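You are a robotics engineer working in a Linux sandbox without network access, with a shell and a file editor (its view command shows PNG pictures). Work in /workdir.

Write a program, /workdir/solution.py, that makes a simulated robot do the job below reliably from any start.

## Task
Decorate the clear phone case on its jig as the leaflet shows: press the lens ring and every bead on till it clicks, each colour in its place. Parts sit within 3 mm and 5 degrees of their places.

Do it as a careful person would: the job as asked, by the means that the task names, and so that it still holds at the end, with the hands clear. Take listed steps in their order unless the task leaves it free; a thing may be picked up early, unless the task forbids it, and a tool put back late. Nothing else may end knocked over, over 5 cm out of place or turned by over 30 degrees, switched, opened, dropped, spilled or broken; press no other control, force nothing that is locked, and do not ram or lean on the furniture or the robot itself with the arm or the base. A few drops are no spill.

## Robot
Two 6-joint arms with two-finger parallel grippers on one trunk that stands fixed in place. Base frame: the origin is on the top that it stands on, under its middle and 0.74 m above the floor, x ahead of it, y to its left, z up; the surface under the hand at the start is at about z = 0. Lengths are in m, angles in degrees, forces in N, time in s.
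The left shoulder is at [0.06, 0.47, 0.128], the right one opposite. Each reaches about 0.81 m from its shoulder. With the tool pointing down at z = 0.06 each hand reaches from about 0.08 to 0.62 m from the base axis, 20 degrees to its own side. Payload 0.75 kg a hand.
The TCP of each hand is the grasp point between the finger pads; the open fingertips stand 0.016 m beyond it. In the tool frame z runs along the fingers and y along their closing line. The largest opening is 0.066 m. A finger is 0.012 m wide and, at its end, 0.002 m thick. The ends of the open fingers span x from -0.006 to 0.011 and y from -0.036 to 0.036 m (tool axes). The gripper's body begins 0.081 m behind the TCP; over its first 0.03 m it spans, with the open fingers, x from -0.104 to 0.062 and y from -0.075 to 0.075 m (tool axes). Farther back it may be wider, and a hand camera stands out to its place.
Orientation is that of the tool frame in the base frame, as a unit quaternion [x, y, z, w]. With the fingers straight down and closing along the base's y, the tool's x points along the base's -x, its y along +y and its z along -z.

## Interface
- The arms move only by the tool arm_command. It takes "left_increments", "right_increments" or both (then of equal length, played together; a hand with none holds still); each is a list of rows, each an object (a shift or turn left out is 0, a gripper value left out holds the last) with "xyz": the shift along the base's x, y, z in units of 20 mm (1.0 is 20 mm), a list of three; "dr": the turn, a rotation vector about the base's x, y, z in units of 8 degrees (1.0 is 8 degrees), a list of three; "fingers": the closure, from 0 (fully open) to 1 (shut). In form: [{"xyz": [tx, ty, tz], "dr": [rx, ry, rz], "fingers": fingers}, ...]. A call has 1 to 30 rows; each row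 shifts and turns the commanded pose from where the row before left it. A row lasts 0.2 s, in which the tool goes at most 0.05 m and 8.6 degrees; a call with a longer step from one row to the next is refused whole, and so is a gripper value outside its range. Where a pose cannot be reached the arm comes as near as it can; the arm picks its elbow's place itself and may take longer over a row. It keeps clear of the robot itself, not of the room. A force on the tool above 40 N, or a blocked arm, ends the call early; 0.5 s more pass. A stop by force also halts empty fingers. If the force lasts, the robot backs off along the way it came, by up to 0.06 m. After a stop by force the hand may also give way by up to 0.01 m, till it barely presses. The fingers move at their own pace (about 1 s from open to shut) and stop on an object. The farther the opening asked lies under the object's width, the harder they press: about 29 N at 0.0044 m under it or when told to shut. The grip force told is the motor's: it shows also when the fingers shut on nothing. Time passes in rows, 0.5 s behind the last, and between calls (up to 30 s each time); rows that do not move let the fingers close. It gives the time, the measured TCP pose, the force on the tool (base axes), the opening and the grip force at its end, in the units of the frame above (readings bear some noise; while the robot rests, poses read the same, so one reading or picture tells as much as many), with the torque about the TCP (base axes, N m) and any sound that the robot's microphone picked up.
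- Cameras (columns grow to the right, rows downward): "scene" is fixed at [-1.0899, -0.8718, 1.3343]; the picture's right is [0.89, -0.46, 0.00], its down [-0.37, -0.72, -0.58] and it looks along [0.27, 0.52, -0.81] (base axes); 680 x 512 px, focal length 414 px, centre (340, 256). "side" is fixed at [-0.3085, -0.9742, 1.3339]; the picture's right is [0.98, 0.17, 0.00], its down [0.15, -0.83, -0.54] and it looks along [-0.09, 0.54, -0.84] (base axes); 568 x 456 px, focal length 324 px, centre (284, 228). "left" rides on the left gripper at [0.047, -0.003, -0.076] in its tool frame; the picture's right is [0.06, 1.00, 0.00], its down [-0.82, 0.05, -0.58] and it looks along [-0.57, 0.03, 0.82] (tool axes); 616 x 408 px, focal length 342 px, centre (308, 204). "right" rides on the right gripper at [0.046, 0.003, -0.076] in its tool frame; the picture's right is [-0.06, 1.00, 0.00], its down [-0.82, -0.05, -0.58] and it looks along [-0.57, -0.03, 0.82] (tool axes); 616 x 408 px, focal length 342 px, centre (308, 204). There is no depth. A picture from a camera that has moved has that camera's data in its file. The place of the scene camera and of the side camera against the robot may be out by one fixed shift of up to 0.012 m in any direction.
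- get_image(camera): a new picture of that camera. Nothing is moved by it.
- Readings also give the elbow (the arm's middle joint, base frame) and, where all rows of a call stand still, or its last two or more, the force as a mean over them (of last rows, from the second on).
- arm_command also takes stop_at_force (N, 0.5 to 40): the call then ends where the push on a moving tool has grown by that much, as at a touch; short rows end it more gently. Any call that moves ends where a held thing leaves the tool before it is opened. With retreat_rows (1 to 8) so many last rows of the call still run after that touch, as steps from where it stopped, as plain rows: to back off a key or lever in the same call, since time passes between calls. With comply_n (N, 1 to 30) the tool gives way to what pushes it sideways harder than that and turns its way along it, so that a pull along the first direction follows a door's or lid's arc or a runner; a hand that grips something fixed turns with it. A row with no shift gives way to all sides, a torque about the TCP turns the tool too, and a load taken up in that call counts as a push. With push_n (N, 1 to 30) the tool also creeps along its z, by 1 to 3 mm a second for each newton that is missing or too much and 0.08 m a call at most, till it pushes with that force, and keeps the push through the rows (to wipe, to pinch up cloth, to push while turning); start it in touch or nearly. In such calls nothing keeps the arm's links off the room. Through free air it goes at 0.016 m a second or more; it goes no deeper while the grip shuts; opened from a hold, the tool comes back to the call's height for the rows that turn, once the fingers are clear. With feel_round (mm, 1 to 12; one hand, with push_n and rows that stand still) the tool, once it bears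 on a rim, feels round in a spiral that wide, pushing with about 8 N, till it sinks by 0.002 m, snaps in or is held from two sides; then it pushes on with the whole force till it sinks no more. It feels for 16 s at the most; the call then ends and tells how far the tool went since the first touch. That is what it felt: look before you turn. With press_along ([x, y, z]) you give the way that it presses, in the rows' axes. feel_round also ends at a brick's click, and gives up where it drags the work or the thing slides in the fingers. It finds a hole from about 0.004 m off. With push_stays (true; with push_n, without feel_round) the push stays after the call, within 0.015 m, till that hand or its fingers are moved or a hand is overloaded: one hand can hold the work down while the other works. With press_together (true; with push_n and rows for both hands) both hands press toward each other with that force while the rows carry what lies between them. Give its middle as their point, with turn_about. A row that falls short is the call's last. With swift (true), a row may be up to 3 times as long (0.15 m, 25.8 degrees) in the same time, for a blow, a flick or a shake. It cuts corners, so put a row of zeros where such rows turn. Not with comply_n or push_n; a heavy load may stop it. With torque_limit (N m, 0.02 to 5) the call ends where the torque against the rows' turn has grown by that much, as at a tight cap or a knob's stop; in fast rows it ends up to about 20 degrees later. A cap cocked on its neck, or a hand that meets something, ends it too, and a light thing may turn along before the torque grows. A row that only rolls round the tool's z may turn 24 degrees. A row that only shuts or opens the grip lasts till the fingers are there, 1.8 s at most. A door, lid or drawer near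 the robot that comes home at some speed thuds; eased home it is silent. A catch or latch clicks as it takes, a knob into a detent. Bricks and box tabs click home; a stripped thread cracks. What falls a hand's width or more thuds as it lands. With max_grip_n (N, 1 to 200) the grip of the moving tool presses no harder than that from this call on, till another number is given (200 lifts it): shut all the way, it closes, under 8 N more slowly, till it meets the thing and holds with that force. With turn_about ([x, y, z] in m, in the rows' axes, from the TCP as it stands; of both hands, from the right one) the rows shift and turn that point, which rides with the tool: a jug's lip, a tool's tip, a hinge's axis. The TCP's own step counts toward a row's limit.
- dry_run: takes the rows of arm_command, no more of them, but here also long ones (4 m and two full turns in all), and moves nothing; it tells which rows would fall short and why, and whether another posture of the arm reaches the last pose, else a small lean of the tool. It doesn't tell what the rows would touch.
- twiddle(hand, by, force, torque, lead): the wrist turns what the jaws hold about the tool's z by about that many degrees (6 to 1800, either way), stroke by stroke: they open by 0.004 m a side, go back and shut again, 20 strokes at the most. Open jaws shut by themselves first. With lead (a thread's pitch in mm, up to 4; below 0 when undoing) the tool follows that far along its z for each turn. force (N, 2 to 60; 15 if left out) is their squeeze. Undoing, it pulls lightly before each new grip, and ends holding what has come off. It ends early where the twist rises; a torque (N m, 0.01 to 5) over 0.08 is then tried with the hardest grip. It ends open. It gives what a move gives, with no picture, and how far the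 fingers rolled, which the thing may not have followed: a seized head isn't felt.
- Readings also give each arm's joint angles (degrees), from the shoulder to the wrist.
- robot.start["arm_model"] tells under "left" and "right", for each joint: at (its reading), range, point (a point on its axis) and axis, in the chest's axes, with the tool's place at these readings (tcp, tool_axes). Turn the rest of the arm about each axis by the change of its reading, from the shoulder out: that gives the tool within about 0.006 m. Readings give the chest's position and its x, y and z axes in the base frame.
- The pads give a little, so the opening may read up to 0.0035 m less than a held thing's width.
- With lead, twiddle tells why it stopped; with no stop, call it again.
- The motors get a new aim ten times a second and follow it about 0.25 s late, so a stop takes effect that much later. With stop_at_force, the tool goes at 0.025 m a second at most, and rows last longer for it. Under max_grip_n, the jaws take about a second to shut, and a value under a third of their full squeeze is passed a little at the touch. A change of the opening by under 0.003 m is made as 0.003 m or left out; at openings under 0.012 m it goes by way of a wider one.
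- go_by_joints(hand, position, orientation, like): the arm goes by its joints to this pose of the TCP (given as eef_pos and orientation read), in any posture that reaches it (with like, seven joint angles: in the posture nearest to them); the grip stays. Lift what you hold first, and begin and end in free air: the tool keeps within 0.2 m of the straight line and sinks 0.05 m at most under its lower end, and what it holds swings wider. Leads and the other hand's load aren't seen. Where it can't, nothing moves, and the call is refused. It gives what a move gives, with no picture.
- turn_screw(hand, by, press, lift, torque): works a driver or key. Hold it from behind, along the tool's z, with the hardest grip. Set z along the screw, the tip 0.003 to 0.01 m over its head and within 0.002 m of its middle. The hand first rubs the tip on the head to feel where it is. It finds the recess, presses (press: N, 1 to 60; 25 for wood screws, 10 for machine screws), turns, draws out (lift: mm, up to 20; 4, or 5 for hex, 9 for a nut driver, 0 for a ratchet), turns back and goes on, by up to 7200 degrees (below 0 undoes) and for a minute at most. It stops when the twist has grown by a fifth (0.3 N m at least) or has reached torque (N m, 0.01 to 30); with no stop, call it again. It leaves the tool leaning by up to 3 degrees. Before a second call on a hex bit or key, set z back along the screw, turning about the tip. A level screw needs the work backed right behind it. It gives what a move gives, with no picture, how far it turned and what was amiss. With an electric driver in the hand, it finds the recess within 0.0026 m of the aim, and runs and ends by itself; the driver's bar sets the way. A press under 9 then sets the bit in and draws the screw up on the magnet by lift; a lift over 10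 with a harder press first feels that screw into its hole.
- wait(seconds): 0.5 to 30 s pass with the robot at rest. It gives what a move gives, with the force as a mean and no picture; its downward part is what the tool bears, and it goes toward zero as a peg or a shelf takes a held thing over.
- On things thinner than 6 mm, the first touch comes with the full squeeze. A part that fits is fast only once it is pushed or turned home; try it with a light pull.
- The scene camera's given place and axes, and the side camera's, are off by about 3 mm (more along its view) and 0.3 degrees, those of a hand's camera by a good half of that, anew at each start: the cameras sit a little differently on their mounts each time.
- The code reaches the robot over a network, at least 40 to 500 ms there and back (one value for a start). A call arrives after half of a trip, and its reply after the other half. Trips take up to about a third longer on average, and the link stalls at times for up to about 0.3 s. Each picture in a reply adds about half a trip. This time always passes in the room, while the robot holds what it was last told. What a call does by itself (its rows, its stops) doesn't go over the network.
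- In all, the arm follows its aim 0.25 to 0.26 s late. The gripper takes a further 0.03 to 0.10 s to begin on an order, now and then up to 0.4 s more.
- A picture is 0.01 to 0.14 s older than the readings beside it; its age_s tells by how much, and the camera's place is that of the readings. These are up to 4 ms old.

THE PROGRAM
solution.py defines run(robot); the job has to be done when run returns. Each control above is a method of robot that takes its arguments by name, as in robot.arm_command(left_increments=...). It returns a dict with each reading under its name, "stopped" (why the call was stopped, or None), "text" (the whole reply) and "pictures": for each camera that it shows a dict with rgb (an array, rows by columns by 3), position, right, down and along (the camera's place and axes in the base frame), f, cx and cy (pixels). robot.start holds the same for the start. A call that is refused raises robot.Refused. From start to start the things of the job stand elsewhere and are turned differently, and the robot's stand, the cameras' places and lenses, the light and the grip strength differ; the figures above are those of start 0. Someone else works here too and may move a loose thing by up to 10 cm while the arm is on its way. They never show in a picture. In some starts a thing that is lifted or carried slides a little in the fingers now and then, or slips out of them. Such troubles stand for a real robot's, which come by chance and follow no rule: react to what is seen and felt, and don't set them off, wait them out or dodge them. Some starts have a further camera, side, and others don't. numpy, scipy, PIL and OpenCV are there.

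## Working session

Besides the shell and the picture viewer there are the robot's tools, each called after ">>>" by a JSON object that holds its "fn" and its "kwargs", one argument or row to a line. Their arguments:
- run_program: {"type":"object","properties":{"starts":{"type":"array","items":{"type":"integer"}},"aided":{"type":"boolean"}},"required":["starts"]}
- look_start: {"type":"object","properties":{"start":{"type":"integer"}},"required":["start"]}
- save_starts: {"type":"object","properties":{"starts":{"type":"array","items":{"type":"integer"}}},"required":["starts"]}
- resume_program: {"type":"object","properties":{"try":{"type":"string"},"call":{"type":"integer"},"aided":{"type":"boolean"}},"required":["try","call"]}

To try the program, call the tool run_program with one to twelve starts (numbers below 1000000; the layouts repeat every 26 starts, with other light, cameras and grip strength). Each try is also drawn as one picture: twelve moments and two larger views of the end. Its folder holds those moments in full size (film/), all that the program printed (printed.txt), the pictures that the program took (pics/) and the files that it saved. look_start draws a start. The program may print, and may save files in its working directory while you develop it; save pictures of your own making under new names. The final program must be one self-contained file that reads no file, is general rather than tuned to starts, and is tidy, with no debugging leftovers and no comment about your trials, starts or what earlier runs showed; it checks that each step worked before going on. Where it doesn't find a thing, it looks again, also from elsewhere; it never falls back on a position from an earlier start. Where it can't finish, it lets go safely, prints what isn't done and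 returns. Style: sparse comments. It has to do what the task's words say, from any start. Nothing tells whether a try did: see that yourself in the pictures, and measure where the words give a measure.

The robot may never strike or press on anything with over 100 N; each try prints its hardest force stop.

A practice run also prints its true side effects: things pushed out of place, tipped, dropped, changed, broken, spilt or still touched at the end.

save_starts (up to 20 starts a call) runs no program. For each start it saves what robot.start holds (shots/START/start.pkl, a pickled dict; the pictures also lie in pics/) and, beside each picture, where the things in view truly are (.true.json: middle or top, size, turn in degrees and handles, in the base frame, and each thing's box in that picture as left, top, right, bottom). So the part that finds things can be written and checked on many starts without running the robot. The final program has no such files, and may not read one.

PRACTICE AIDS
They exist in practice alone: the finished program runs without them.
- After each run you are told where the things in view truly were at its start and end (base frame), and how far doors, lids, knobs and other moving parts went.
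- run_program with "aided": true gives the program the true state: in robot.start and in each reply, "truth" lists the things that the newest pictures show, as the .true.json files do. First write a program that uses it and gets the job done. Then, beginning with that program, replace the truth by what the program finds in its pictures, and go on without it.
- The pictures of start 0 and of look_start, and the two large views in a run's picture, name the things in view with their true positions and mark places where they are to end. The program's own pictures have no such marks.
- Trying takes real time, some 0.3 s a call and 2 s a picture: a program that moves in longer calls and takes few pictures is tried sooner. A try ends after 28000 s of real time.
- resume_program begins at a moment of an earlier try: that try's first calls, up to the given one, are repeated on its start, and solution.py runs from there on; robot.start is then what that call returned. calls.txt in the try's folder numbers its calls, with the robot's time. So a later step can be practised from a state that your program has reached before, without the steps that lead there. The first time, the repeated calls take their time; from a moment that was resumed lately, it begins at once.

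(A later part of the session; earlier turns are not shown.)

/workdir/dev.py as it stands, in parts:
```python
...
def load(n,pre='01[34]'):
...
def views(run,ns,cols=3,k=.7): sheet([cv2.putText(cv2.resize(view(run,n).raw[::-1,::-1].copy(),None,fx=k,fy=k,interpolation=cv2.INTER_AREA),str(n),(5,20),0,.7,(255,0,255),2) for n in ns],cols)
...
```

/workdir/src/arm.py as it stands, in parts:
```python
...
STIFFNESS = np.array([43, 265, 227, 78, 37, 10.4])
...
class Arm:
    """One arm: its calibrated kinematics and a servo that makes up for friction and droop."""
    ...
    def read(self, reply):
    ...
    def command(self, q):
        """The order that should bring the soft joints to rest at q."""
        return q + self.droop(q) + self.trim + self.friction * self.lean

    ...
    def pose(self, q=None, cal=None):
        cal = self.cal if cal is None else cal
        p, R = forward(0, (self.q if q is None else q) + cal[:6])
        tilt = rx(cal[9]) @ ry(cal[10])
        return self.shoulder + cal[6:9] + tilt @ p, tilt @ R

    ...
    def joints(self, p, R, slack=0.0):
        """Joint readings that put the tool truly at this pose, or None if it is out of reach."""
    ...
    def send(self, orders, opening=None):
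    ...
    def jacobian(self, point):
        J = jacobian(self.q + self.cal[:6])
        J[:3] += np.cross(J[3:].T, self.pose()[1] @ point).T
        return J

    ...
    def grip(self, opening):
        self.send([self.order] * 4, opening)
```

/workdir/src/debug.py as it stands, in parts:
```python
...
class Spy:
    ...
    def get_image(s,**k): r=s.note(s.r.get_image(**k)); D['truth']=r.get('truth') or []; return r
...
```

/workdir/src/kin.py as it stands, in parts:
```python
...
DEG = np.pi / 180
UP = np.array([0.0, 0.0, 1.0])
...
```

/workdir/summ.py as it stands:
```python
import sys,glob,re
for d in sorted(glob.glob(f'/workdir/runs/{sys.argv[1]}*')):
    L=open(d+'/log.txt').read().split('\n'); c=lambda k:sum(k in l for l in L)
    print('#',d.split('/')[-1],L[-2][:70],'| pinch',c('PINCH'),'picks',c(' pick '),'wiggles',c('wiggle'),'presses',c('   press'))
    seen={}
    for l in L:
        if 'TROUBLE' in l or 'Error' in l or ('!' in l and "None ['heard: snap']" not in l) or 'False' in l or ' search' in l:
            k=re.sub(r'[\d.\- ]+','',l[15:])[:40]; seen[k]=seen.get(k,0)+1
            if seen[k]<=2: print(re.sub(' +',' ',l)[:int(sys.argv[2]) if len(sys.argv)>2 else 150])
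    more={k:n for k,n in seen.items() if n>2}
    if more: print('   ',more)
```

```bash
cd /workdir && python3 summ.py 023 140; head -50 runs/023_start8/log.txt | cut -c1-170
```

```text
# 023_start10  641 1240 1374 END ++++++++++++++++ | pinch 9 picks 25 wiggles 16 presses 16
# 023_start11  720 1422 1629 END ++++++++++++++++ | pinch 9 picks 25 wiggles 24 presses 19
# 023_start13  670 1334 1525 END ++++++++++++++++ | pinch 7 picks 23 wiggles 16 presses 20
# 023_start14  726 1322 1502 END ++++++++++++++++ | pinch 9 picks 25 wiggles 18 presses 20
# 023_start15 1251 2675 2993 END ++++++++++++++-+ | pinch 11 picks 28 wiggles 17 presses 30
 172 345 400 ! None ['heard: pop']
 178 355 411 sits yellow bead 2 from the lens end False v52 0.12 [ 2.5 1.9 -0.2] 1
 663 1348 1555 ! None ['heard: pop']
 697 1420 1640 ! stopped in row 7 (right hand): the force on the tool passed its limit at 42 N (the readings are from after the stop); the c
 697 1420 1640 TROUBLE press the right arm stopped short v127:0.93/88 v128:0.87/89 v134 0.84 [-0.9 -0.3 0.5]
 727 1482 1714 ! stopped in row 6 (right hand): the force on the tool passed its limit at 42 N (the readings are from after the stop); the c
 727 1482 1714 TROUBLE press the right arm stopped short v127:0.93/88 v128:0.87/89 v138 0.62 [-0.5 -0.6 0.9]
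 846 1738 2014 sits yellow bead 2 from the lens end False v157 0.00 [0. 0. 0.] 0
1037 2128 2459 ! stopped in row 3 (left hand): the force on the tool passed its limit at 41 N (the readings are from after the stop); the co
1037 2128 2459 TROUBLE press the left arm stopped short v161:0.90/85 v162:0.83/88 v184 0.74 [-0.7 -0.2 0.4]
1080 2239 2571 ! stopped in row 6 (left hand): the force on the tool passed its limit at 44 N (the readings are from after the stop); the co
1080 2239 2571 TROUBLE press the left arm stopped short v161:0.90/85 v162:0.83/88 v190 0.70 [-0.5 0.7 0.8]
    {'!stoppedinrow(righthand):theforceontheto': 13, 'TROUBLEpresstherightarmstoppedshortv:/v:': 13, '!stoppedinrow(lefthand):theforceonthetoo': 6, 'TROUBLEpresstheleftarmstoppedshortv:/v:/': 6}
# 023_start16  567 1109 1261 END ++++++++++++++++ | pinch 6 picks 22 wiggles 16 presses 16
 90 164 188 TROUBLE inspect the part is not where it was seen v36:0.00/90 v36 0.00 [0. 0. 0.]
# 023_start8 1212 2280 2741 END --+++++++--+-++- | pinch 8 picks 25 wiggles 24 presses 25
 249 456 525 TROUBLE pick the fingers do not get down to the part v59:0.93/88 v60:0.87/89 v61 0.72 [-0.4 -0.1 0.2]
 318 592 706 ! None ['heard: pop']
 405 754 891 ! stopped in row 8 (right hand): the force on the tool passed its limit at 42 N (the readings are from after the stop); the com
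 405 754 891 TROUBLE press the right arm stopped short v80:0.95/87 v81:0.88/89 v83 0.61 [-0. 0.3 -3.6]
 526 989 1154 ! None ['heard: pop']
 558 1057 1243 ! stopped in row 5 (right hand): the force on the tool passed its limit at 46 N (the readings are from after the stop); the c
 558 1057 1243 TROUBLE press the right arm stopped short v99:0.95/88 v100:0.89/88 v106 0.79 [ 0.3 -0.5 0.2]
1184 2232 2704 ! stopped in row 3 (left hand): the force on the tool passed its limit at 45 N (the readings are from after the stop); the co
1184 2232 2704 TROUBLE press the left arm stopped short v148:0.89/91 v149:0.79/91 v195 0.78 [-0.1 -0.2 0.4]
1195 2254 2720 sits the lens ring False v199 0.33 [1.2 0.3 1. ] 3
1199 2260 2725 sits purple bead 1 from the lens end False v201 0.07 [ 1.1 1.3 -0.1] 1
1203 2265 2729 sits green bead 9 from the lens end False v203 0.08 [ 1.6 -0.2 0.5] 2
1207 2271 2734 sits yellow bead 12 from the lens end False v205 0.76 [ 1.7 -1.6 9.9] 1
1211 2276 2739 sits green bead 15 from the lens end False v207 0.36 [-1.3 2.3 1.5] 3
    {'!stoppedinrow(righthand):theforceontheto': 24, 'TROUBLEpresstherightarmstoppedshortv:/v:': 24}
# 023_start9  688 1373 1514 END ++++++++++++++++ | pinch 11 picks 28 wiggles 19 presses 16
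 497 964 1091 TROUBLE pick the part has moved v103:0.85/92 v104:0.75/90 v105 0.00 [0. 0. 0.]
 499 967 1095 search v106-106 [[92, -139, 14], [65, 214, 14]]
  21   40   36 cal right [0.1 0.1 0.2 0.1 0.1 0.2 0.1 0.2 0.2] [-0.   0.6  0.2 -0.7 -0.8 -0. ] [-0.  -0.   1.2]
  52   88   82 cal left [0.1 0.2 0.2 0.1 0.2 0.2 0.1 0.1 0.2] [-0.5  0.1 -0.1 -0.  -1.1  3.6] [ 3.7  1.5 -1.3]
  64  102  113 prepared rpygrgybygrgyyrg re[-160  154    6] ye[-129   82    6] ye[ -99 -180   14] ye[ 21 -90   6] gr[-31 -78   6] bl[  48 -134   14] pu[-116 -242    6] re
  64  102  113 == the lens ring
  71  125  132  inspect right [ 106.8 -143.     9.6] [17.3 -1.4]  v32:0.95/19 v33:0.92/17 v34:0.91/17 err [-0.2  0.   0.6] tilt 17
  71  125  133  pick right att [179.9  17.3] 45 cost 2.7 [  30.   37.   76.   10.   83. -152.]
  77  139  144    settle 1 [ 0.1  0.1 -0.1] 0.2
  78  140  145    settle 1 [ 0.1 -0.1  0.8] 0.3
  80  144  150   held [ 3.4 -0.  17.2] [ 0.3 -0. ] w 0.033 v35 0.88 [-0.1 -0.4  0. ]
  82  151  160   grip v36 [ 3.9  0.2 17.4] [  0.3 159.4] [0.31, 0.25, 0.3, 0.11, 0.11] att [-15.1   0.3] err [-0.7 -0.   0.1] tilt 1
  86  156  168    settle 3 [0.4 0.1 0.6] 0.2
  87  160  177    wiggle 0.0012 [ 0.1 -0.   0.6] 0.033
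  92  171  205    press 21 F25 fr 0.90 [57.4 18.7 29.8]
  98  179  213   sits the lens ring True v38 0.95 [ 0.4 -0.5  1.6] 1
 101  184  217    settle 1 [ 0.5 -0.1  0.5] 0.2
 103  188  222    ! None ['heard: snap']
 104  190  225    press 12 F21 fr 0.90 [57.1 19.4 40.1]
 105  192  227 == purple bead 1 from the lens end
 109  199  235  inspect right [-117.7 -244.5    7.4] [ 90.  -89.8]  v39:0.91/84 v40:0.78/87 err [ 0.3 -0.2  0.4] tilt 90
 109  199  235  PINCH 6.9
 109  199  235  pick right att [-0. -0.] 28 cost None [ 45.  -9. 145.   1.  45.  45.]
 114  208  243    settle 1 [-0.4  0.3  0.3] 0.3
 115  209  244    settle 1 [-0.2 -0.3  0.4] 0.2
 117  213  247   held [ 3.5  5.  12.1] [90.2 89.7] w 0.0174 v41 0.64 [-0.   0.2  0.1]
 121  224  260    settle 2 [0.2 0.1 0. ] 0.2
 123  227  263  laid [-160.8  -79.6    7.2] [90.3 90.1]
 128  235  271  inspect right [-161.4  -79.     7.1] [90. 92.]  v42:0.94/88 v43:0.83/88 err [ 0.7 -0.3  0.1] tilt 90
 128  235  271  pick right att [ 92. -36.] 24 cost 3.3 [ 77.  33.  91.  -8.  91. -13.]
 133  247  280    settle 0 [-0.9 -0.9  0.6] 0.1
 134  248  281    settle 1 [-0.2 -0.1  0.5] 0.3
 136  251  284   held [ 9.   0.  17.5] [54.  0.] w 0.0126 v44 0.79 [-0.2 -0.1  0.1]
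 138  257  292   grip v45 [ 8.9  0.2 17.4] [53.9  0.8] [0.62, 0.61, 0.61, 0.04, 0.61] att [-44.9  54. ] err [-0.1  0.3  0.3] tilt 1
 142  262  300    settle 3 [0.1 0.6 0.1] 0.2
 143  266  307    wiggle 0.0012 [0.7 0.7 1.4] 0.0126
 147  275  324    press 17 F35 fr 0.90 [ 56.6 -24.1  35.7]
 153  285  333   sits purple bead 1 from the lens end True v47 0.77 [0.9 0.7 2.1] 2
 158  292  339    settle 3 [ 0.1 -0.1 -0.5] 0.2
 161  298  350    ! None ['heard: snap']
 162  300  352    press 18 F20 fr 0.90 [ 57.1 -25.3  48.8]
 163  302  354 == yellow bead 2 from the lens end
 167  309  362  inspect right [ -98.7 -180.6   14.7] [ 90.  -17.8]  v48:0.87/90 v49:0.74/92 err [ 0.1  0.1 -0.3] tilt 90
 167  309  362  PINCH 7.9
 167  309  362  pick right att [-0. -0.] 25 cost None [ 52.  -0. 133.   1.  48.  51.]
 171  317  368    settle 0 [0.4 0.2 1. ] 0.5
 174  320  370    settle 3 [-0.1  0.3 -0.3] 0.3
 176  323  374   held [ 7.9  1.1 11.6] [90.2 17.7] w 0.0138 v50 0.89 [0.3 0.  0. ]
 179  330  384    settle 1 [0.3 0.5 0.3] 0.3
 181  334  386  laid [-160.6  -79.2    7.5] [90.6 72.2]
 186  340  393  inspect right [-160.7  -79.7    6.9] [90.  74.3]  v51:0.92/87 v52:0.80/90 err [ 0.7 -0.8 -0.1] tilt 90
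 186  340  393  pick right att [ 74.3 -36. ] 24 cost 3.3 [72. 34. 90. -0. 93. -2.]
```

View /workdir/runs/023_start8/film.png

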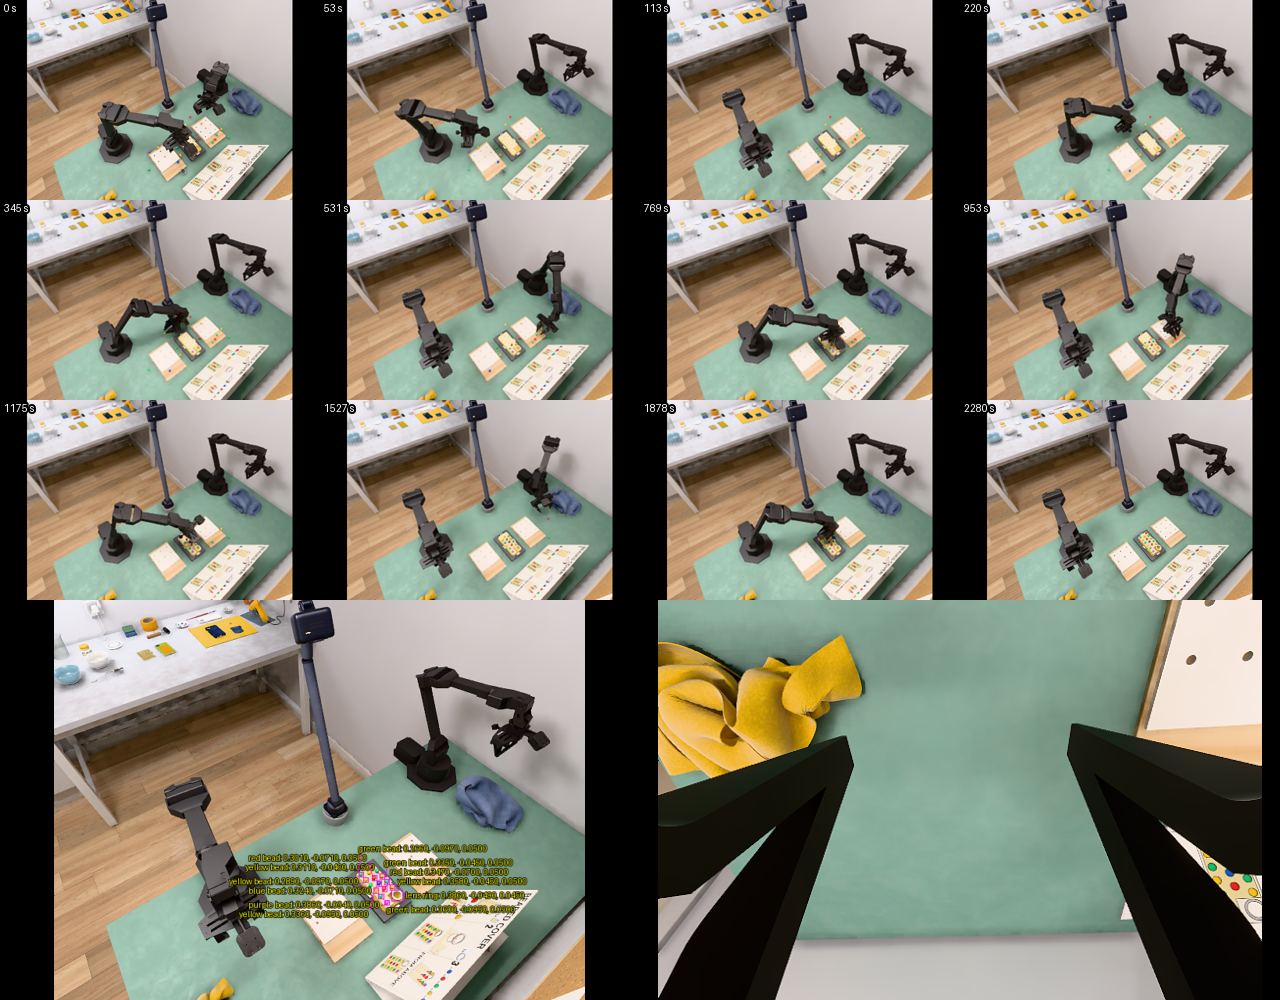

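```bash
cd /workdir && f(){ awk -v a=$2 -v b=$3 '$1>=a && $1<=b' runs/$1/log.txt | grep -v "settle" | sed 's/  */ /g' | cut -c1-135; echo; }; f 023_start8 305 345; f 023_start8 390 425;  f 023_start8 508 575; f 023_start8 1165 1196
```

```text
 306 571 668 wiggle 0.003 [-1. -0.2 3.2] 0.0123
 309 575 674 grip v70 [ 8.7 0.1 16.5] [59. -0.4] [0.57, 0.58, 0.57, 0.08, 0.57] att [-30.6 59. ] err [-1.3 0.8 0.4] tilt 1
 314 584 688 wiggle 0.002 [-0.3 0.2 1.4] 0.0123
 317 591 703 ! None ['heard: snap']
 318 592 706 ! None ['heard: pop']
 318 592 706 press 17 F26 fr 0.90 [ 6.6 25. 36.6]
 321 597 713 == green bead 5 from the lens end
 327 614 726 sits green bead 5 from the lens end True v72 0.64 [0. 0.7 1.6] 4
 337 630 742 ! None ['heard: snap']
 338 631 745 press 12 F15 fr 0.97 [ 6.7 24.2 49.1]
 339 633 747 == yellow bead 6 from the lens end
 343 639 753 inspect right [ 19.3 -91. 6.7] [ 90. 162.9] v73:0.89/88 v74:0.74/90 err [ 0.4 0.4 -0.3] tilt 90
 343 639 754 PINCH 7.5
 343 639 754 pick right att [80. -0.] 28 cost None [ 47. 23. 99. 1. 58. -33.]

 395 730 845 held [ 9.6 -0. 17. ] [59.9 -0. ] w 0.0126 v82 0.89 [-0.1 -0. 0. ]
 397 737 853 grip v83 [ 9.3 0.2 16.9] [59.1 0.6] [0.62, 0.61, 0.62, 0.07, 0.61] att [-44.8 59.9] err [-0.4 -0.8 -0.6] tilt 1
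 401 745 864 wiggle 0.0012 [ 0.9 -0.4 1.4] 0.0126
 405 754 891 ! stopped in row 8 (right hand): the force on the tool passed its limit at 42 N (the readings are from after the stop); th
 405 754 891 TROUBLE press the right arm stopped short v80:0.95/87 v81:0.88/89 v83 0.61 [-0. 0.3 -3.6]
 411 764 900 sits blue bead 7 from the lens end True v85 0.73 [0.7 0.4 1.7] 1
 416 773 911 ! None ['heard: snap']
 417 775 914 press 12 F20 fr 1.00 [-5.2 -0.5 48.8]
 418 777 917 == yellow bead 8 from the lens end
 422 784 923 inspect right [-131.1 81.7 6.6] [ 90. 179.] v86:0.93/88 v87:0.79/91 err [ 0.1 -0.3 -0.4] tilt 90
 422 784 924 PINCH 6.9
 422 784 924 pick right att [-40. -0.] 26 cost None [ 73. 36. 77. 1. 68. 113.]

 513 963 1110 held [10.1 0. 15.3] [60.3 0. ] w 0.0126 v101 0.87 [-0.3 -0.1 0.1]
 516 970 1118 grip v102 [10.1 0.1 15.3] [59.3 -0.2] [0.52, 0.5, 0.52, 0.1, 0.52] att [ 0.3 60.4] err [-1.2 -0.4 -0.1] tilt 0
 522 981 1135 wiggle 0.0012 [ 0.1 -0.2 1.5] 0.0126
 525 988 1150 ! None ['heard: snap']
 526 989 1154 ! None ['heard: pop']
 526 989 1154 press 17 F20 fr 0.95 [-29.1 -0.3 35.4]
 527 991 1157 ! None ['heard: snap']
 528 993 1159 == red bead 10 from the lens end
 534 1009 1171 sits red bead 10 from the lens end True v104 0.70 [ 0.1 -0.2 0.8] 1
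 544 1030 1204 press 27 F34 fr 1.03 [-29.2 0.3 49.7]
 549 1037 1211 sits red bead 10 from the lens end True v106 0.79 [ 0.3 -0.5 0.2] 0
 558 1057 1243 ! stopped in row 5 (right hand): the force on the tool passed its limit at 46 N (the readings are from after the stop); 
 558 1057 1243 TROUBLE press the right arm stopped short v99:0.95/88 v100:0.89/88 v106 0.79 [ 0.3 -0.5 0.2]
 559 1059 1245 == blue bead 7 from the lens end
 563 1064 1251 sits blue bead 7 from the lens end True v108 0.57 [0.5 0.1 0.4] 6
 575 1089 1287 press 31 F34 fr 1.05 [-4.6 -1.3 49.9]

1166 2194 2658 ! stopped in row 5 (right hand): the force on the tool passed its limit at 44 N (the readings are from after the stop); 
1166 2194 2658 TROUBLE press the right arm stopped short v148:0.89/91 v149:0.79/91 v193 0.68 [ 0.3 -0.2 0.8]
1171 2200 2664 sits red bead 10 from the lens end True v195 0.78 [-0.1 -0.2 0.4] 1
1184 2232 2704 ! stopped in row 3 (left hand): the force on the tool passed its limit at 45 N (the readings are from after the stop); t
1184 2232 2704 TROUBLE press the left arm stopped short v148:0.89/91 v149:0.79/91 v195 0.78 [-0.1 -0.2 0.4]
1185 2235 2706 == green bead 11 from the lens end
1185 2235 2706 == yellow bead 12 from the lens end
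1185 2235 2706 == yellow bead 13 from the lens end
1185 2235 2706 == red bead 14 from the lens end
1185 2235 2706 == green bead 15 from the lens end
1195 2254 2720 sits the lens ring False v199 0.33 [1.2 0.3 1. ] 3
```

```bash
cd /workdir && f(){ awk -v a=$2 -v b=$3 '$1>=a && $1<=b' runs/$1/log.txt | grep -v "settle" | sed 's/  */ /g' | cut -c1-135; echo; }; f 023_start15 155 190; f 023_start15 645 730;  f 023_start15 835 900; f 023_start15 995 1040; grep "stopped in" runs/023_start15/log.txt | head -1
```

```text
 161 319 357 held [ 9.8 -0. 17. ] [54. -0.] w 0.0125 v49 0.89 [-0.3 -0.1 0. ]
 163 325 365 grip v50 [ 9.5 0.5 16.8] [53.9 0.3] [0.47, 0.46, 0.47, 0.1, 0.48] att [-30.1 54.3] err [-0.2 0.2 -0.5] tilt 1
 167 333 378 wiggle 0.0012 [0.5 0.2 1.7] 0.0125
 171 343 396 ! None ['heard: snap']
 172 345 400 ! None ['heard: pop']
 172 345 400 press 21 F31 fr 0.95 [30.3 25.2 36.1]
 174 348 405 == yellow bead 2 from the lens end
 178 355 411 sits yellow bead 2 from the lens end False v52 0.12 [ 2.5 1.9 -0.2] 1
 182 363 419 inspect right [ 39.1 -91.5 6.7] [90. -4.9] v53:0.85/88 v54:0.73/89 err [-0.1 -0.3 -0.3] tilt 90
 182 363 420 PINCH 8.4
 182 363 420 pick right att [-90. -0.] 28 cost None [ 45. 24. 98. 0. 57. 137.]
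 190 379 434 held [ 1.8 -4.3 11.9] [ 89.8 -85.2] w 0.0173 v55 0.83 [-0.1 0.1 0.1]

 650 1323 1516 held [ 7.5 0. 18. ] [48.1 0. ] w 0.0125 v129 0.82 [-0.3 0.7 0.1]
 652 1329 1523 grip v130 [ 7.5 -0.1 18. ] [47.8 -0.1] [0.46, 0.46, 0.46, 0.06, 0.46] att [15. 48.3] err [ 1.4 -0.4 -0.2] tilt 0
 660 1342 1543 wiggle 0.0012 [1.8 0.8 1.5] 0.0125
 662 1346 1552 ! None ['heard: snap']
 663 1348 1555 ! None ['heard: pop']
 663 1348 1555 press 13 F20 fr 1.00 [-62.9 25.9 36.8]
 664 1350 1558 ! None ['heard: snap']
 665 1352 1560 == red bead 14 from the lens end
 671 1367 1571 sits red bead 14 from the lens end True v132 0.70 [-0.2 0.6 0.3] 1
 681 1389 1601 press 27 F28 fr 1.06 [-64.3 25.1 48.7]
 686 1397 1608 sits red bead 14 from the lens end True v134 0.84 [-0.9 -0.3 0.5] 1
 697 1420 1640 ! stopped in row 7 (right hand): the force on the tool passed its limit at 42 N (the readings are from after the stop); 
 697 1420 1640 TROUBLE press the right arm stopped short v127:0.93/88 v128:0.87/89 v134 0.84 [-0.9 -0.3 0.5]
 698 1422 1642 == green bead 11 from the lens end
 702 1428 1647 sits green bead 11 from the lens end True v136 0.60 [-0.2 -0.5 0.7] 4
 710 1448 1676 press 27 F29 fr 1.08 [-41.2 24. 48.7]
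 715 1456 1684 sits green bead 11 from the lens end True v138 0.62 [-0.5 -0.6 0.9] 3
 727 1482 1714 ! stopped in row 6 (right hand): the force on the tool passed its limit at 42 N (the readings are from after the stop); 
 727 1482 1714 TROUBLE press the right arm stopped short v127:0.93/88 v128:0.87/89 v138 0.62 [-0.5 -0.6 0.9]
 728 1484 1716 == yellow bead 13 from the lens end

 842 1733 2009 sits the lens ring True v155 0.96 [-0.5 0.4 0.6] 1
 842 1733 2009 sits purple bead 1 from the lens end True v155 0.90 [0. 0.1 0.1] 2
 846 1738 2014 sits yellow bead 2 from the lens end False v157 0.00 [0. 0. 0.] 0
 846 1738 2014 sits green bead 3 from the lens end True v157 0.94 [-0.6 0.1 -0.3] 2
 846 1738 2014 sits red bead 4 from the lens end True v157 0.95 [-0.6 0.5 0.3] 1
 846 1738 2014 sits green bead 5 from the lens end True v157 0.86 [-1.1 1.2 -0.2] 4
 846 1738 2014 sits yellow bead 6 from the lens end True v157 0.94 [-0.9 -0.1 -0.3] 3
 846 1738 2014 sits blue bead 7 from the lens end True v157 0.85 [-1.5 0.7 -0.5] 5
 846 1738 2014 sits yellow bead 8 from the lens end True v157 0.52 [-1.5 1.1 0.6] 2
 846 1738 2014 sits green bead 9 from the lens end True v157 0.72 [-1.7 0. -0.6] 6
 846 1738 2014 sits red bead 10 from the lens end True v157 0.75 [-1.8 0.6 -0.3] 5
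 846 1738 2014 sits green bead 11 from the lens end True v157 0.84 [ 1. -0.3 -0.8] 6
 846 1738 2014 sits yellow bead 12 from the lens end True v157 0.78 [-1.3 0.3 0. ] 2
 846 1738 2014 sits yellow bead 13 from the lens end True v157 0.79 [-1.1 0.6 0.2] 1
 846 1738 2014 sits red bead 14 from the lens end True v157 0.94 [-0.2 0.2 0.3] 1
 846 1738 2014 sits green bead 15 from the lens end True v157 0.59 [-1.7 0.4 -0.4] 4
 846 1738 2014 == the lens ring
 846 1738 2014 == purple bead 1 from the lens end
 846 1738 2014 == yellow bead 2 from the lens end
 850 1745 2020 inspect right [23. 88.2 6.7] [90. 13.1] v158:0.90/89 v159:0.85/89 err [-0.2 -0.3 -0.3] tilt 90
 850 1745 2021 PINCH 7.5
 850 1745 2021 pick right att [-80. -0.] 28 cost None [ 59. 50. 51. 0. 78. 141.]
 861 1761 2033 held [ 4.1 -4. 11.3] [ 89.6 -93. ] w 0.0173 v160 0.70 [0.3 0.1 0.1]
 867 1775 2048 laid [-156.1 -79.7 7.4] [90. 92.9]
 872 1786 2057 inspect right [-154.6 -80. 6.7] [90. 92.6] v161:0.90/85 v162:0.83/88 err [ 0.5 -1.2 -0.3] tilt 90
 872 1786 2057 pick right att [ 92.6 -42. ] 24 cost 3.3 [ 77. 37. 87. -10. 96. -11.]
 880 1801 2069 held [ 8.4 0. 16.9] [48. 0.] w 0.0125 v163 0.84 [-0.1 -0.3 0.1]
 882 1806 2077 grip v164 [ 8.2 0.4 16.8] [47.8 0.1] [0.5, 0.5, 0.5, 0.1, 0.5] att [150.2 48.2] err [-0.5 0.3 0.4] tilt 0
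 889 1819 2095 wiggle 0.0012 [ 0.3 -0. 1.8] 0.0125
 890 1822 2101 ! None ['heard: snap']
 891 1823 2104 press 8 F19 fr 1.14 [29.9 25. 36.7]
 893 1827 2109 == green bead 3 from the lens end
 893 1827 2109 == red bead 4 from the lens end
 893 1827 2109 == green bead 5 from the lens end
 893 1827 2109 == yellow bead 6 from the lens end
 893 1827 2109 == blue bead 7 from the lens end
 893 1827 2109 == yellow bead 8 from the lens end
 893 1827 2109 == green bead 9 from the lens end
 893 1827 2109 == red bead 10 from the lens end
 893 1827 2109 == green bead 11 from the lens end
 893 1827 2109 == yellow bead 12 from the lens end
 893 1827 2109 == yellow bead 13 from the lens end
 893 1827 2109 == red bead 14 from the lens end
 897 1834 2115 sits red bead 14 from the lens end True v166 0.75 [-0.1 -0. 0.8] 0

 995 2033 2357 ! stopped in row 4 (right hand): the force on the tool passed its limit at 42 N (the readings are from after the stop); 
 995 2033 2357 TROUBLE press the right arm stopped short v161:0.90/85 v162:0.83/88 v178 0.75 [-0.6 -0.5 0.3]
1000 2041 2363 sits red bead 14 from the lens end True v180 0.72 [-0.6 -0.2 0.2] 1
1008 2061 2389 ! stopped in row 4 (right hand): the force on the tool passed its limit at 42 N (the readings are from after the stop); 
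1008 2061 2389 TROUBLE press the right arm stopped short v161:0.90/85 v162:0.83/88 v180 0.72 [-0.6 -0.2 0.2]
1013 2069 2396 sits red bead 14 from the lens end True v182 0.77 [-0.7 -0.1 0.4] 0
1022 2092 2422 ! stopped in row 6 (right hand): the force on the tool passed its limit at 45 N (the readings are from after the stop); 
1022 2092 2422 TROUBLE press the right arm stopped short v161:0.90/85 v162:0.83/88 v182 0.77 [-0.7 -0.1 0.4]
1027 2099 2429 sits red bead 14 from the lens end True v184 0.74 [-0.7 -0.2 0.4] 1
1037 2128 2459 ! stopped in row 3 (left hand): the force on the tool passed its limit at 41 N (the readings are from after the stop); t
1037 2128 2459 TROUBLE press the left arm stopped short v161:0.90/85 v162:0.83/88 v184 0.74 [-0.7 -0.2 0.4]
1038 2130 2461 == green bead 15 from the lens end

 697 1420 1640    ! stopped in row 7 (right hand): the force on the tool passed its limit at 42 N (the readings are from after the stop); the commanded pose is now the measured one []
```

```bash
cd /workdir && f(){ awk -v a=$2 -v b=$3 '$1>=a && $1<=b' runs/$1/log.txt | grep -v "settle" | sed 's/  */ /g' | cut -c1-135; echo; }; f 023_start15 205 232; cat > z6.py <<'E'
exec(open('dev.py').read())
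def hist(run,test):
    last=None
    for n in range(1,260):
        try: d=pickle.load(open(f'runs/{run}/views/{n}.pkl','rb'))
        except: break
        s=[(t['name'][:3],np.round(t['centre'],3).tolist()) for t in d['truth'] if test(t)]
        if s and s!=last: print(n,s); last=s
hist('023_start15',lambda t:t['name']=='yellow bead' and t['centre'][0]>.345 and -.06<t['centre'][1]<.05)
hist('023_start8',lambda t:t['name']=='lens ring' and t['centre'][2]>.03)
views('023_start8',[194,195,196,197],2,.8)
E
python3 z6.py | cut -c1-120 | awk '!s[$2$3$4$5$6$7$8$9]++'; grep -h "   press" runs/02[23]*/log.txt | awk '{z=$NF; gsub(/\]/,"",z); if(z=="") z=$(NF-1); print (z>38?"tips":"hand"),$5}' | sort | uniq -c
```

```text
 209 422 480 held [-0. 0.6 10.3] [ 89.5 161.9] w 0.0137 v58 0.86 [-0. -0.2 0. ]
 214 434 493 laid [-157.2 -80.1 7.6] [89.7 48.2]
 214 434 493 == green bead 3 from the lens end
 219 445 503 inspect right [-132.9 -277.2 6.7] [ 90. -46.7] v59:0.89/87 v60:0.77/90 err [ 1.6 -1.6 -0.3] tilt 90
 219 445 504 PINCH 7.6
 219 445 504 pick right att [ 40. -15.] 28 cost None [ 43. -5. 142. 1. 57. 4.]
 227 461 516 held [ 4.5 4.6 12.6] [89.5 86.9] w 0.0173 v61 0.84 [-0.3 0.2 0. ]
 232 474 529 laid [ 85.3 -317.7 7.2] [ 90. 123.1]

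1 [('yel', [0.349, 0.018, 0.007])]
50 [('yel', [0.359, -0.045, 0.069]), ('yel', [0.349, 0.018, 0.007])]
51 [('yel', [0.361, -0.058, 0.043]), ('yel', [0.349, 0.018, 0.007])]
164 [('yel', [0.359, -0.045, 0.07])]
165 [('yel', [0.358, -0.045, 0.041])]
36 [('len', [0.387, -0.049, 0.068])]
37 [('len', [0.386, -0.051, 0.037])]
39 [('len', [0.386, -0.051, 0.036])]
46 [('len', [0.386, -0.05, 0.036])]
59 [('len', [0.385, -0.051, 0.036])]
123 [('len', [0.385, -0.05, 0.036])]
196 [('len', [0.386, -0.049, 0.045])]
     66 hand 13
     22 hand 17
     31 hand 21
     74 hand 8
     17 tips 12
     10 tips 18
      3 tips 23
      8 tips 27
      1 tips 31
      5 tips 37
```

View /workdir/my/a.png

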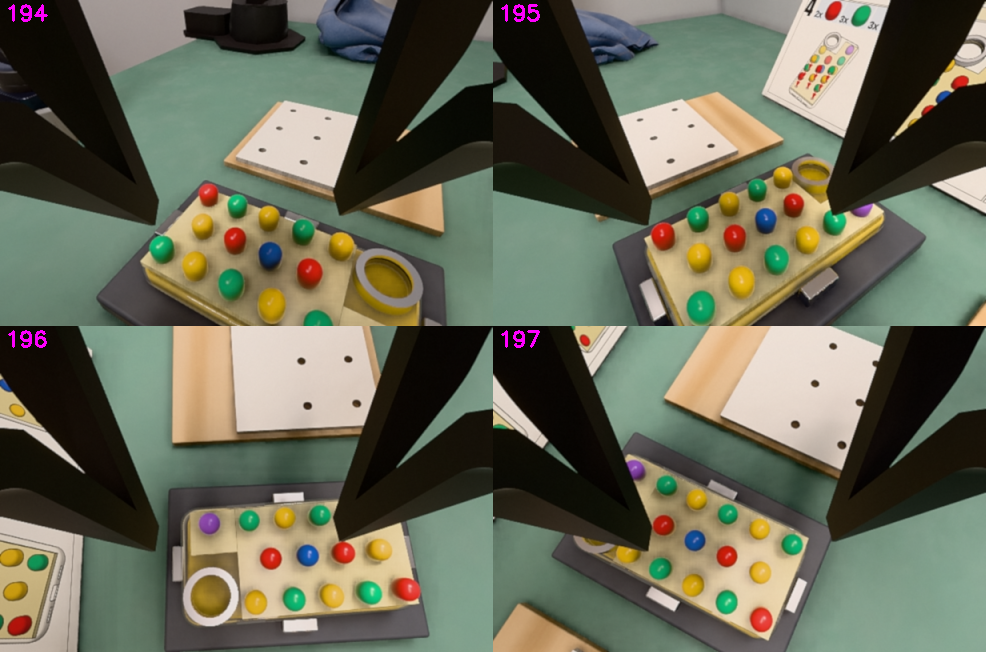

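```bash
cd /workdir && ls shots | tr '\n' ' '; cat > src/exp9.py <<'E'

import pickle
np.set_printoptions(suppress=True,linewidth=200,precision=1)
class F:
    def __init__(s,r): s.start=pickle.load(open('/workdir/shots/15/start.pkl','rb')); s.r=r
    def arm_command(s,**k):
        r=s.r.arm_command(**k); s.show(r); return r
    def show(s,r):
        R=Rotation.from_quat(r['right_orientation']); s.R0=getattr(s,'R0',R)
        print((np.array(r['right_eef_pos'])+R.apply(PT))*1000,(R*s.R0.inv()).as_rotvec(degrees=True),r['right_wrist_force'],r['right_ft_torque'],r['right_width'],re.findall('heard:.*',r['text']))
PT=np.array([9.5,.5,16.8])/1000
def run(robot):
    f=F(robot); a=Arm(f,'right'); a.read(robot.start); f.show(robot.start)
    d=a.jacobian(PT)[:3].T@(-21*UP)/STIFFNESS; a.order=a.command(a.q)+d
    for k in range(7): a.send([a.order-d/7])
    a.grip(0.0185)
E
cat src/kin.py src/arm.py src/exp9.py > solution.py
```

```text
0 1 10 11 12 13 14 15 16 17 18 19 2 20 21 22 23 24 25 26 27 28 3 4 5 6 7 8 9 
```

>>> {"fn": "resume_program", "kwargs": {
  "try": "023_start15",
  "call": 171,
  "aided": true
}}

```text
start 15: the program ran to its end; ended at 351 s after 8 calls; force stops 0; side effects: none; picture: runs/024_start15/film.png
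truly, at the start (base frame, m): lens ring middle [0.425, -0.258, 0.013], turned 139.0 degrees; green bead middle [0.339, -0.378, 0.007], turned -157.0 degrees; green bead middle [0.297, 0.014, 0.007], turned -103.0 degrees; red bead middle [0.403, 0.075, 0.015], turned 81.0 degrees; yellow bead middle [0.365, -0.161, 0.007], turned 86.0 degrees; yellow bead middle [0.349, 0.018, 0.007], turned 104.0 degrees; red bead middle [0.419, 0.036, 0.015], turned 109.0 degrees; green bead middle [0.387, 0.116, 0.015], turned 58.0 degrees; right bead board middle [0.328, -0.245, 0.007], turned -90.0 degrees; bead phone case middle [0.328, -0.07, 0.029], turned -90.0 degrees; left bead board middle [0.328, 0.105, 0.007], turned -90.0 degrees; case jig middle [0.328, -0.07, 0.015], turned -90.0 degrees; bead case leaflet middle [0.577, -0.099, 0.133], turned -94.0 degrees; lens board middle [0.098, 0.085, -0.136], turned -90.0 degrees
truly, at the end (base frame, m): lens ring middle [0.386, -0.05, 0.036], turned -40.0 degrees; yellow bead middle [0.359, -0.045, 0.042], turned 62.0 degrees; green bead middle [0.297, 0.014, 0.007], turned -103.0 degrees; red bead middle [0.403, 0.075, 0.015], turned 81.0 degrees; yellow bead middle [0.365, -0.161, 0.007], turned 86.0 degrees; yellow bead middle [0.349, 0.018, 0.007], turned 104.0 degrees; red bead middle [0.419, 0.036, 0.015], turned 109.0 degrees; green bead middle [0.387, 0.116, 0.015], turned 58.0 degrees; bead phone case middle [0.328, -0.07, 0.029], turned -90.0 degrees; case jig middle [0.328, -0.07, 0.015], turned -90.0 degrees; left bead board middle [0.328, 0.105, 0.007], turned -90.0 degrees; right bead board middle [0.328, -0.245, 0.007], turned -90.0 degrees; denim shorts middle [0.297, 0.514, 0.033], its own corners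 (two of the hem, then the upper outer ends) [[0.287, 0.468, 0.001], [0.417, 0.477, 0.001], [0.415, 0.582, 0.006], [0.267, 0.607, 0.002]], the middle of its top edge [0.373, 0.534, 0.001], 18% lying open; bead case leaflet middle [0.577, -0.099, 0.133], turned -94.0 degrees; lens board middle [0.098, 0.085, -0.136], turned -90.0 degrees; round tape measure middle [0.068, -0.04, -0.253], turned -90.0 degrees
[357.5 -43.8  31.4] [0. 0. 0.] [-4.2, -4.8, 30.4] [-0.2, -0.12, -0.09] 0.0125 ['heard: snap']
[357.6 -43.8  31.4] [-0.1 -0.1  0.1] [-5.6, -4.1, 27.2] [-0.19, -0.11, -0.05] 0.0125 []
[357.5 -43.8  31.5] [0. 0. 0.] [-5.6, -6.7, 23.1] [-0.04, -0.15, 0.01] 0.0125 []
[357.5 -43.8  31.5] [ 0.  -0.1  0.2] [-3.0, -5.0, 19.1] [0.07, -0.07, 0.08] 0.0125 []
[357.5 -43.8  31.6] [-0.1 -0.1 -0. ] [-2.7, -6.8, 12.7] [0.1, -0.1, 0.17] 0.0125 []
[357.5 -43.8  31.6] [-0.1 -0.1 -0. ] [-0.7, -3.1, 12.1] [0.11, -0.13, 0.1] 0.0125 []
[357.4 -43.8  31.6] [-0.1 -0.1 -0.2] [-0.4, -1.9, 7.1] [0.14, -0.04, 0.12] 0.0125 []
[357.5 -44.   32.6] [-0.  -0.4 -0.2] [0.5, 1.7, 4.5] [0.1, -0.04, 0.12] 0.0125 ['heard: pop']
[357.6 -44.   32.7] [-0.  -0.4 -0.2] [0.3, -0.6, -0.1] [-0.04, 0.01, 0.02] 0.0186 []
```

```bash
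cd /workdir && sed -i 's/    for k in range(7): a.send(\[a.order-d\/7\])/    o=a.order; a.send([o-d*k\/7 for k in range(1,6)]); a.send([o-d*5\/7,o-d*6\/7,o-d,o-d],0.0185)/' src/exp9.py && cat src/kin.py src/arm.py src/exp9.py > solution.py
```

```text
(no output)
```

>>> {"fn": "resume_program", "kwargs": {
  "try": "023_start15",
  "call": 171
}}

```text
start 15: the program ran to its end; ended at 349 s after 3 calls; force stops 0; side effects: bead back is still touched; picture: runs/025_start15/film.png
truly, at the start (base frame, m): lens ring middle [0.425, -0.258, 0.013], turned 139.0 degrees; green bead middle [0.339, -0.378, 0.007], turned -157.0 degrees; green bead middle [0.297, 0.014, 0.007], turned -103.0 degrees; red bead middle [0.403, 0.075, 0.015], turned 81.0 degrees; yellow bead middle [0.365, -0.161, 0.007], turned 86.0 degrees; yellow bead middle [0.349, 0.018, 0.007], turned 104.0 degrees; red bead middle [0.419, 0.036, 0.015], turned 109.0 degrees; green bead middle [0.387, 0.116, 0.015], turned 58.0 degrees; right bead board middle [0.328, -0.245, 0.007], turned -90.0 degrees; bead phone case middle [0.328, -0.07, 0.029], turned -90.0 degrees; left bead board middle [0.328, 0.105, 0.007], turned -90.0 degrees; case jig middle [0.328, -0.07, 0.015], turned -90.0 degrees; bead case leaflet middle [0.577, -0.099, 0.133], turned -94.0 degrees; lens board middle [0.098, 0.085, -0.136], turned -90.0 degrees
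truly, at the end (base frame, m): lens ring middle [0.386, -0.05, 0.036], turned -40.0 degrees; yellow bead middle [0.358, -0.044, 0.042], turned 67.0 degrees; red bead middle [0.419, 0.036, 0.015], turned 109.0 degrees; bead phone case middle [0.328, -0.07, 0.029], turned -90.0 degrees; case jig middle [0.328, -0.07, 0.015], turned -90.0 degrees; left bead board middle [0.328, 0.105, 0.007], turned -90.0 degrees; right bead board middle [0.328, -0.245, 0.007], turned -90.0 degrees; denim shorts middle [0.297, 0.514, 0.033], its own corners (two of the hem, then the upper outer ends) [[0.287, 0.468, 0.001], [0.417, 0.477, 0.001], [0.415, 0.582, 0.006], [0.267, 0.607, 0.002]], the middle of its top edge [0.373, 0.534, 0.001], 18% lying open; bead case leaflet middle [0.577, -0.099, 0.133], turned -94.0 degrees; lens board middle [0.098, 0.085, -0.136], turned -90.0 degrees; round tape measure middle [0.068, -0.04, -0.253], turned -90.0 degrees; folded shorts middle [0.164, -0.325, -0.23], turned -89.0 degrees; folded shorts middle [0.156, -0.328, -0.246], turned -91.0 degrees
[357.5 -43.8  31.4] [0. 0. 0.] [-4.2, -4.8, 30.4] [-0.2, -0.12, -0.09] 0.0125 ['heard: snap']
[357.5 -43.8  31.6] [-0.  -0.1  0. ] [-1.6, -2.5, 12.4] [0.12, -0.12, 0.1] 0.0125 []
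[357.  -44.3  32.1] [-0.  -0.1 -0.3] [-0.5, -2.2, 2.7] [0.08, -0.04, 0.1] 0.0184 ['heard: pop']
[357.  -44.3  32.1] [-0.  -0.1 -0.3] [0.0, -2.9, 2.9] [0.08, -0.02, 0.15] 0.0184 []
```

```bash
cd /workdir && sed -i 's/a.send(\[o-d\*5\/7,o-d\*6\/7,o-d,o-d\],0.0185)/a.grip(0.0185); a.send([o-d*1.5]*2)/' src/exp9.py && cat src/kin.py src/arm.py src/exp9.py > solution.py
```

```text
(no output)
```

>>> {"fn": "resume_program", "kwargs": {
  "try": "023_start15",
  "call": 171
}}

```text
start 15: the program ran to its end; ended at 350 s after 4 calls; force stops 0; side effects: none; picture: runs/026_start15/film.png
truly, at the start (base frame, m): lens ring middle [0.425, -0.258, 0.013], turned 139.0 degrees; green bead middle [0.339, -0.378, 0.007], turned -157.0 degrees; green bead middle [0.297, 0.014, 0.007], turned -103.0 degrees; red bead middle [0.403, 0.075, 0.015], turned 81.0 degrees; yellow bead middle [0.365, -0.161, 0.007], turned 86.0 degrees; yellow bead middle [0.349, 0.018, 0.007], turned 104.0 degrees; red bead middle [0.419, 0.036, 0.015], turned 109.0 degrees; green bead middle [0.387, 0.116, 0.015], turned 58.0 degrees; right bead board middle [0.328, -0.245, 0.007], turned -90.0 degrees; bead phone case middle [0.328, -0.07, 0.029], turned -90.0 degrees; left bead board middle [0.328, 0.105, 0.007], turned -90.0 degrees; case jig middle [0.328, -0.07, 0.015], turned -90.0 degrees; bead case leaflet middle [0.577, -0.099, 0.133], turned -94.0 degrees; lens board middle [0.098, 0.085, -0.136], turned -90.0 degrees
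truly, at the end (base frame, m): lens ring middle [0.386, -0.05, 0.036], turned -40.0 degrees; purple bead middle [0.384, -0.095, 0.041], turned 117.0 degrees; yellow bead middle [0.358, -0.045, 0.042], turned 67.0 degrees; bead phone case middle [0.328, -0.07, 0.029], turned -90.0 degrees; case jig middle [0.328, -0.07, 0.015], turned -90.0 degrees; left bead board middle [0.328, 0.105, 0.007], turned -90.0 degrees; right bead board middle [0.328, -0.245, 0.007], turned -90.0 degrees; denim shorts middle [0.297, 0.514, 0.033], its own corners (two of the hem, then the upper outer ends) [[0.287, 0.468, 0.001], [0.417, 0.477, 0.001], [0.415, 0.582, 0.006], [0.267, 0.607, 0.002]], the middle of its top edge [0.373, 0.534, 0.001], 18% lying open; bead case leaflet middle [0.577, -0.099, 0.133], turned -94.0 degrees; lens board middle [0.098, 0.085, -0.136], turned -90.0 degrees; round tape measure middle [0.068, -0.04, -0.253], turned -90.0 degrees; folded shorts middle [0.164, -0.325, -0.23], turned -89.0 degrees; folded shorts middle [0.156, -0.328, -0.246], turned -91.0 degrees
[357.5 -43.8  31.4] [0. 0. 0.] [-4.2, -4.8, 30.4] [-0.2, -0.12, -0.09] 0.0125 ['heard: snap']
[357.5 -43.8  31.6] [-0.  -0.1  0. ] [-1.6, -2.5, 12.4] [0.12, -0.12, 0.1] 0.0125 []
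[357.6 -43.5  32.6] [-0.1 -0.2 -0. ] [-0.6, -0.7, -0.7] [0.0, -0.03, 0.01] 0.0186 ['heard: pop']
[357.7 -47.2  37. ] [-0.8 -0.8 -1. ] [0.4, -0.5, -1.2] [0.13, 0.09, 0.1] 0.0186 []
[357.7 -47.2  37.1] [-0.8 -0.8 -1.1] [-0.2, 0.0, -0.4] [0.11, 0.08, 0.07] 0.0186 []
```

```bash
cd /workdir && python3 - <<'E'
s=open('src/exp9.py').read()
i=s.index('    o=a.order')
s=s[:i]+'''    np.set_printoptions(precision=2); print('d',d/DEG)
    o=a.order; a.send([o-d*k/7 for k in range(1,5)])
    a.read(f.arm_command(right_increments=[{}]*5,max_grip_n=3))
    a.send([o-d*k/7 for k in range(5,8)])
    a.grip(0.0185); q0=a.q; a.order=a.command(a.q)
    p,R=a.pose()
    for h in (.002,.004,.008,.016,.03):
        q=a.joints(p+h*UP,R); a.lean=np.clip((q-q0)/(.1*DEG),-1,1); a.send([a.command(q)]*2); print('   miss',(a.q-q)/DEG,a.lean)
'''
open('src/exp9.py','w').write(s)
E
cat src/kin.py src/arm.py src/exp9.py > solution.py
```

```text
(no output)
```

>>> {"fn": "resume_program", "kwargs": {
  "try": "023_start15",
  "call": 171
}}

```text
start 15: the program ran to its end; ended at 354 s after 9 calls; force stops 0; side effects: none; picture: runs/027_start15/film.png
truly, at the start (base frame, m): lens ring middle [0.425, -0.258, 0.013], turned 139.0 degrees; green bead middle [0.339, -0.378, 0.007], turned -157.0 degrees; green bead middle [0.297, 0.014, 0.007], turned -103.0 degrees; red bead middle [0.403, 0.075, 0.015], turned 81.0 degrees; yellow bead middle [0.365, -0.161, 0.007], turned 86.0 degrees; yellow bead middle [0.349, 0.018, 0.007], turned 104.0 degrees; red bead middle [0.419, 0.036, 0.015], turned 109.0 degrees; green bead middle [0.387, 0.116, 0.015], turned 58.0 degrees; right bead board middle [0.328, -0.245, 0.007], turned -90.0 degrees; bead phone case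 middle [0.328, -0.07, 0.029], turned -90.0 degrees; left bead board middle [0.328, 0.105, 0.007], turned -90.0 degrees; case jig middle [0.328, -0.07, 0.015], turned -90.0 degrees; bead case leaflet middle [0.577, -0.099, 0.133], turned -94.0 degrees; lens board middle [0.098, 0.085, -0.136], turned -90.0 degrees
truly, at the end (base frame, m): lens ring middle [0.386, -0.051, 0.036], turned -40.0 degrees; purple bead middle [0.384, -0.095, 0.041], turned 117.0 degrees; yellow bead middle [0.358, -0.045, 0.041], turned 61.0 degrees; bead phone case middle [0.328, -0.07, 0.029], turned -90.0 degrees; case jig middle [0.328, -0.07, 0.015], turned -90.0 degrees; left bead board middle [0.328, 0.105, 0.007], turned -90.0 degrees; right bead board middle [0.328, -0.245, 0.007], turned -90.0 degrees; denim shorts middle [0.297, 0.514, 0.033], its own corners (two of the hem, then the upper outer ends) [[0.287, 0.468, 0.001], [0.417, 0.477, 0.001], [0.415, 0.582, 0.006], [0.267, 0.607, 0.002]], the middle of its top edge [0.373, 0.534, 0.001], 18% lying open; bead case leaflet middle [0.577, -0.099, 0.133], turned -94.0 degrees; lens board middle [0.098, 0.085, -0.136], turned -90.0 degrees; round tape measure middle [0.068, -0.04, -0.253], turned -90.0 degrees; folded shorts middle [0.164, -0.325, -0.23], turned -89.0 degrees; folded shorts middle [0.156, -0.328, -0.246], turned -91.0 degrees
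[357.5 -43.8  31.4] [0. 0. 0.] [-4.2, -4.8, 30.4] [-0.2, -0.12, -0.09] 0.0125 ['heard: snap']
d [ 0.    2.24  1.26  2.29 -2.46 -0.07]
[357.47 -43.76  31.64] [ 0.07 -0.13  0.06] [-3.4, -5.0, 15.8] [0.06, -0.05, 0.08] 0.0125 []
[357.47 -43.9   31.65] [ 0.01 -0.16 -0.11] [-3.1, -6.9, 13.2] [0.06, -0.11, 0.13] 0.0129 []
[357.28 -44.58  31.86] [-0.16 -0.22 -0.3 ] [-0.7, -2.1, 4.3] [0.17, -0.02, 0.1] 0.0133 []
[357.08 -45.12  32.07] [-0.18 -0.27 -0.57] [-0.8, -1.2, 3.6] [0.06, -0.03, 0.1] 0.0182 []
[356.72 -45.68  32.06] [-0.48 -0.03 -0.36] [-0.5, -0.5, 1.7] [0.07, -0.05, 0.09] 0.0182 []
   miss [-0.    0.09  0.21  0.06 -0.16 -0.21] [ 0.   -1.   -0.62  0.16  1.   -1.  ]
[356.27 -46.15  32.15] [-0.65  0.13 -0.47] [-0.3, -1.3, 1.2] [0.11, -0.07, 0.15] 0.0182 []
   miss [-0.    0.3   0.17  0.19 -0.09 -0.2 ] [ 0.   -1.   -1.    0.32  1.   -1.  ]
[355.85 -46.49  32.25] [-0.75  0.15 -0.52] [0.6, -0.9, -1.1] [0.15, -0.04, 0.13] 0.0184 []
   miss [ 0.03  0.65  0.33  0.2  -0.28  0.17] [ 0.   -1.   -1.    0.63  1.   -1.  ]
[355.24 -46.72  33.83] [-1.23  0.55 -0.42] [0.8, 1.5, -4.8] [0.14, -0.03, 0.16] 0.0186 []
   miss [ 0.03  1.32  0.32  0.39 -0.48  0.12] [ 0. -1. -1.  1.  1. -1.]
[355.27 -47.62  47.12] [-1.45  0.71 -0.68] [0.0, 1.9, -2.7] [0.08, -0.06, 0.1] 0.0182 []
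   miss [-0.05  1.4   0.29  0.56 -0.24  0.05] [ 0. -1. -1.  1.  1. -1.]
```

```bash
cd /workdir && cp src/exp9.py src/exp9a.py && cat > solution.py <<'E'
import numpy as np
from PIL import Image
def run(robot):
    s=robot.start
    print({k:v for k,v in s.items() if k.startswith('left') and 'joint' not in k})
    r=robot.get_image(camera='left'); Image.fromarray(r['pictures']['left']['rgb'][::-1,::-1]).save('/workdir/my/a.png')
E
awk '$1>=1171 && $1<=1185' runs/023_start8/log.txt | cut -c1-100 | head -4
```

```text
1171 2200 2664   sits red bead 10 from the lens end True v195 0.78 [-0.1 -0.2  0.4] 1
1176 2216 2673    settle 1 [-0.1 -0.5 -0.9] 0.2
1184 2232 2704    ! stopped in row 3 (left hand): the force on the tool passed its limit at 45 N (th
1184 2232 2704    TROUBLE press the left arm stopped short  v148:0.89/91 v149:0.79/91 v195 0.78 [-0.
```

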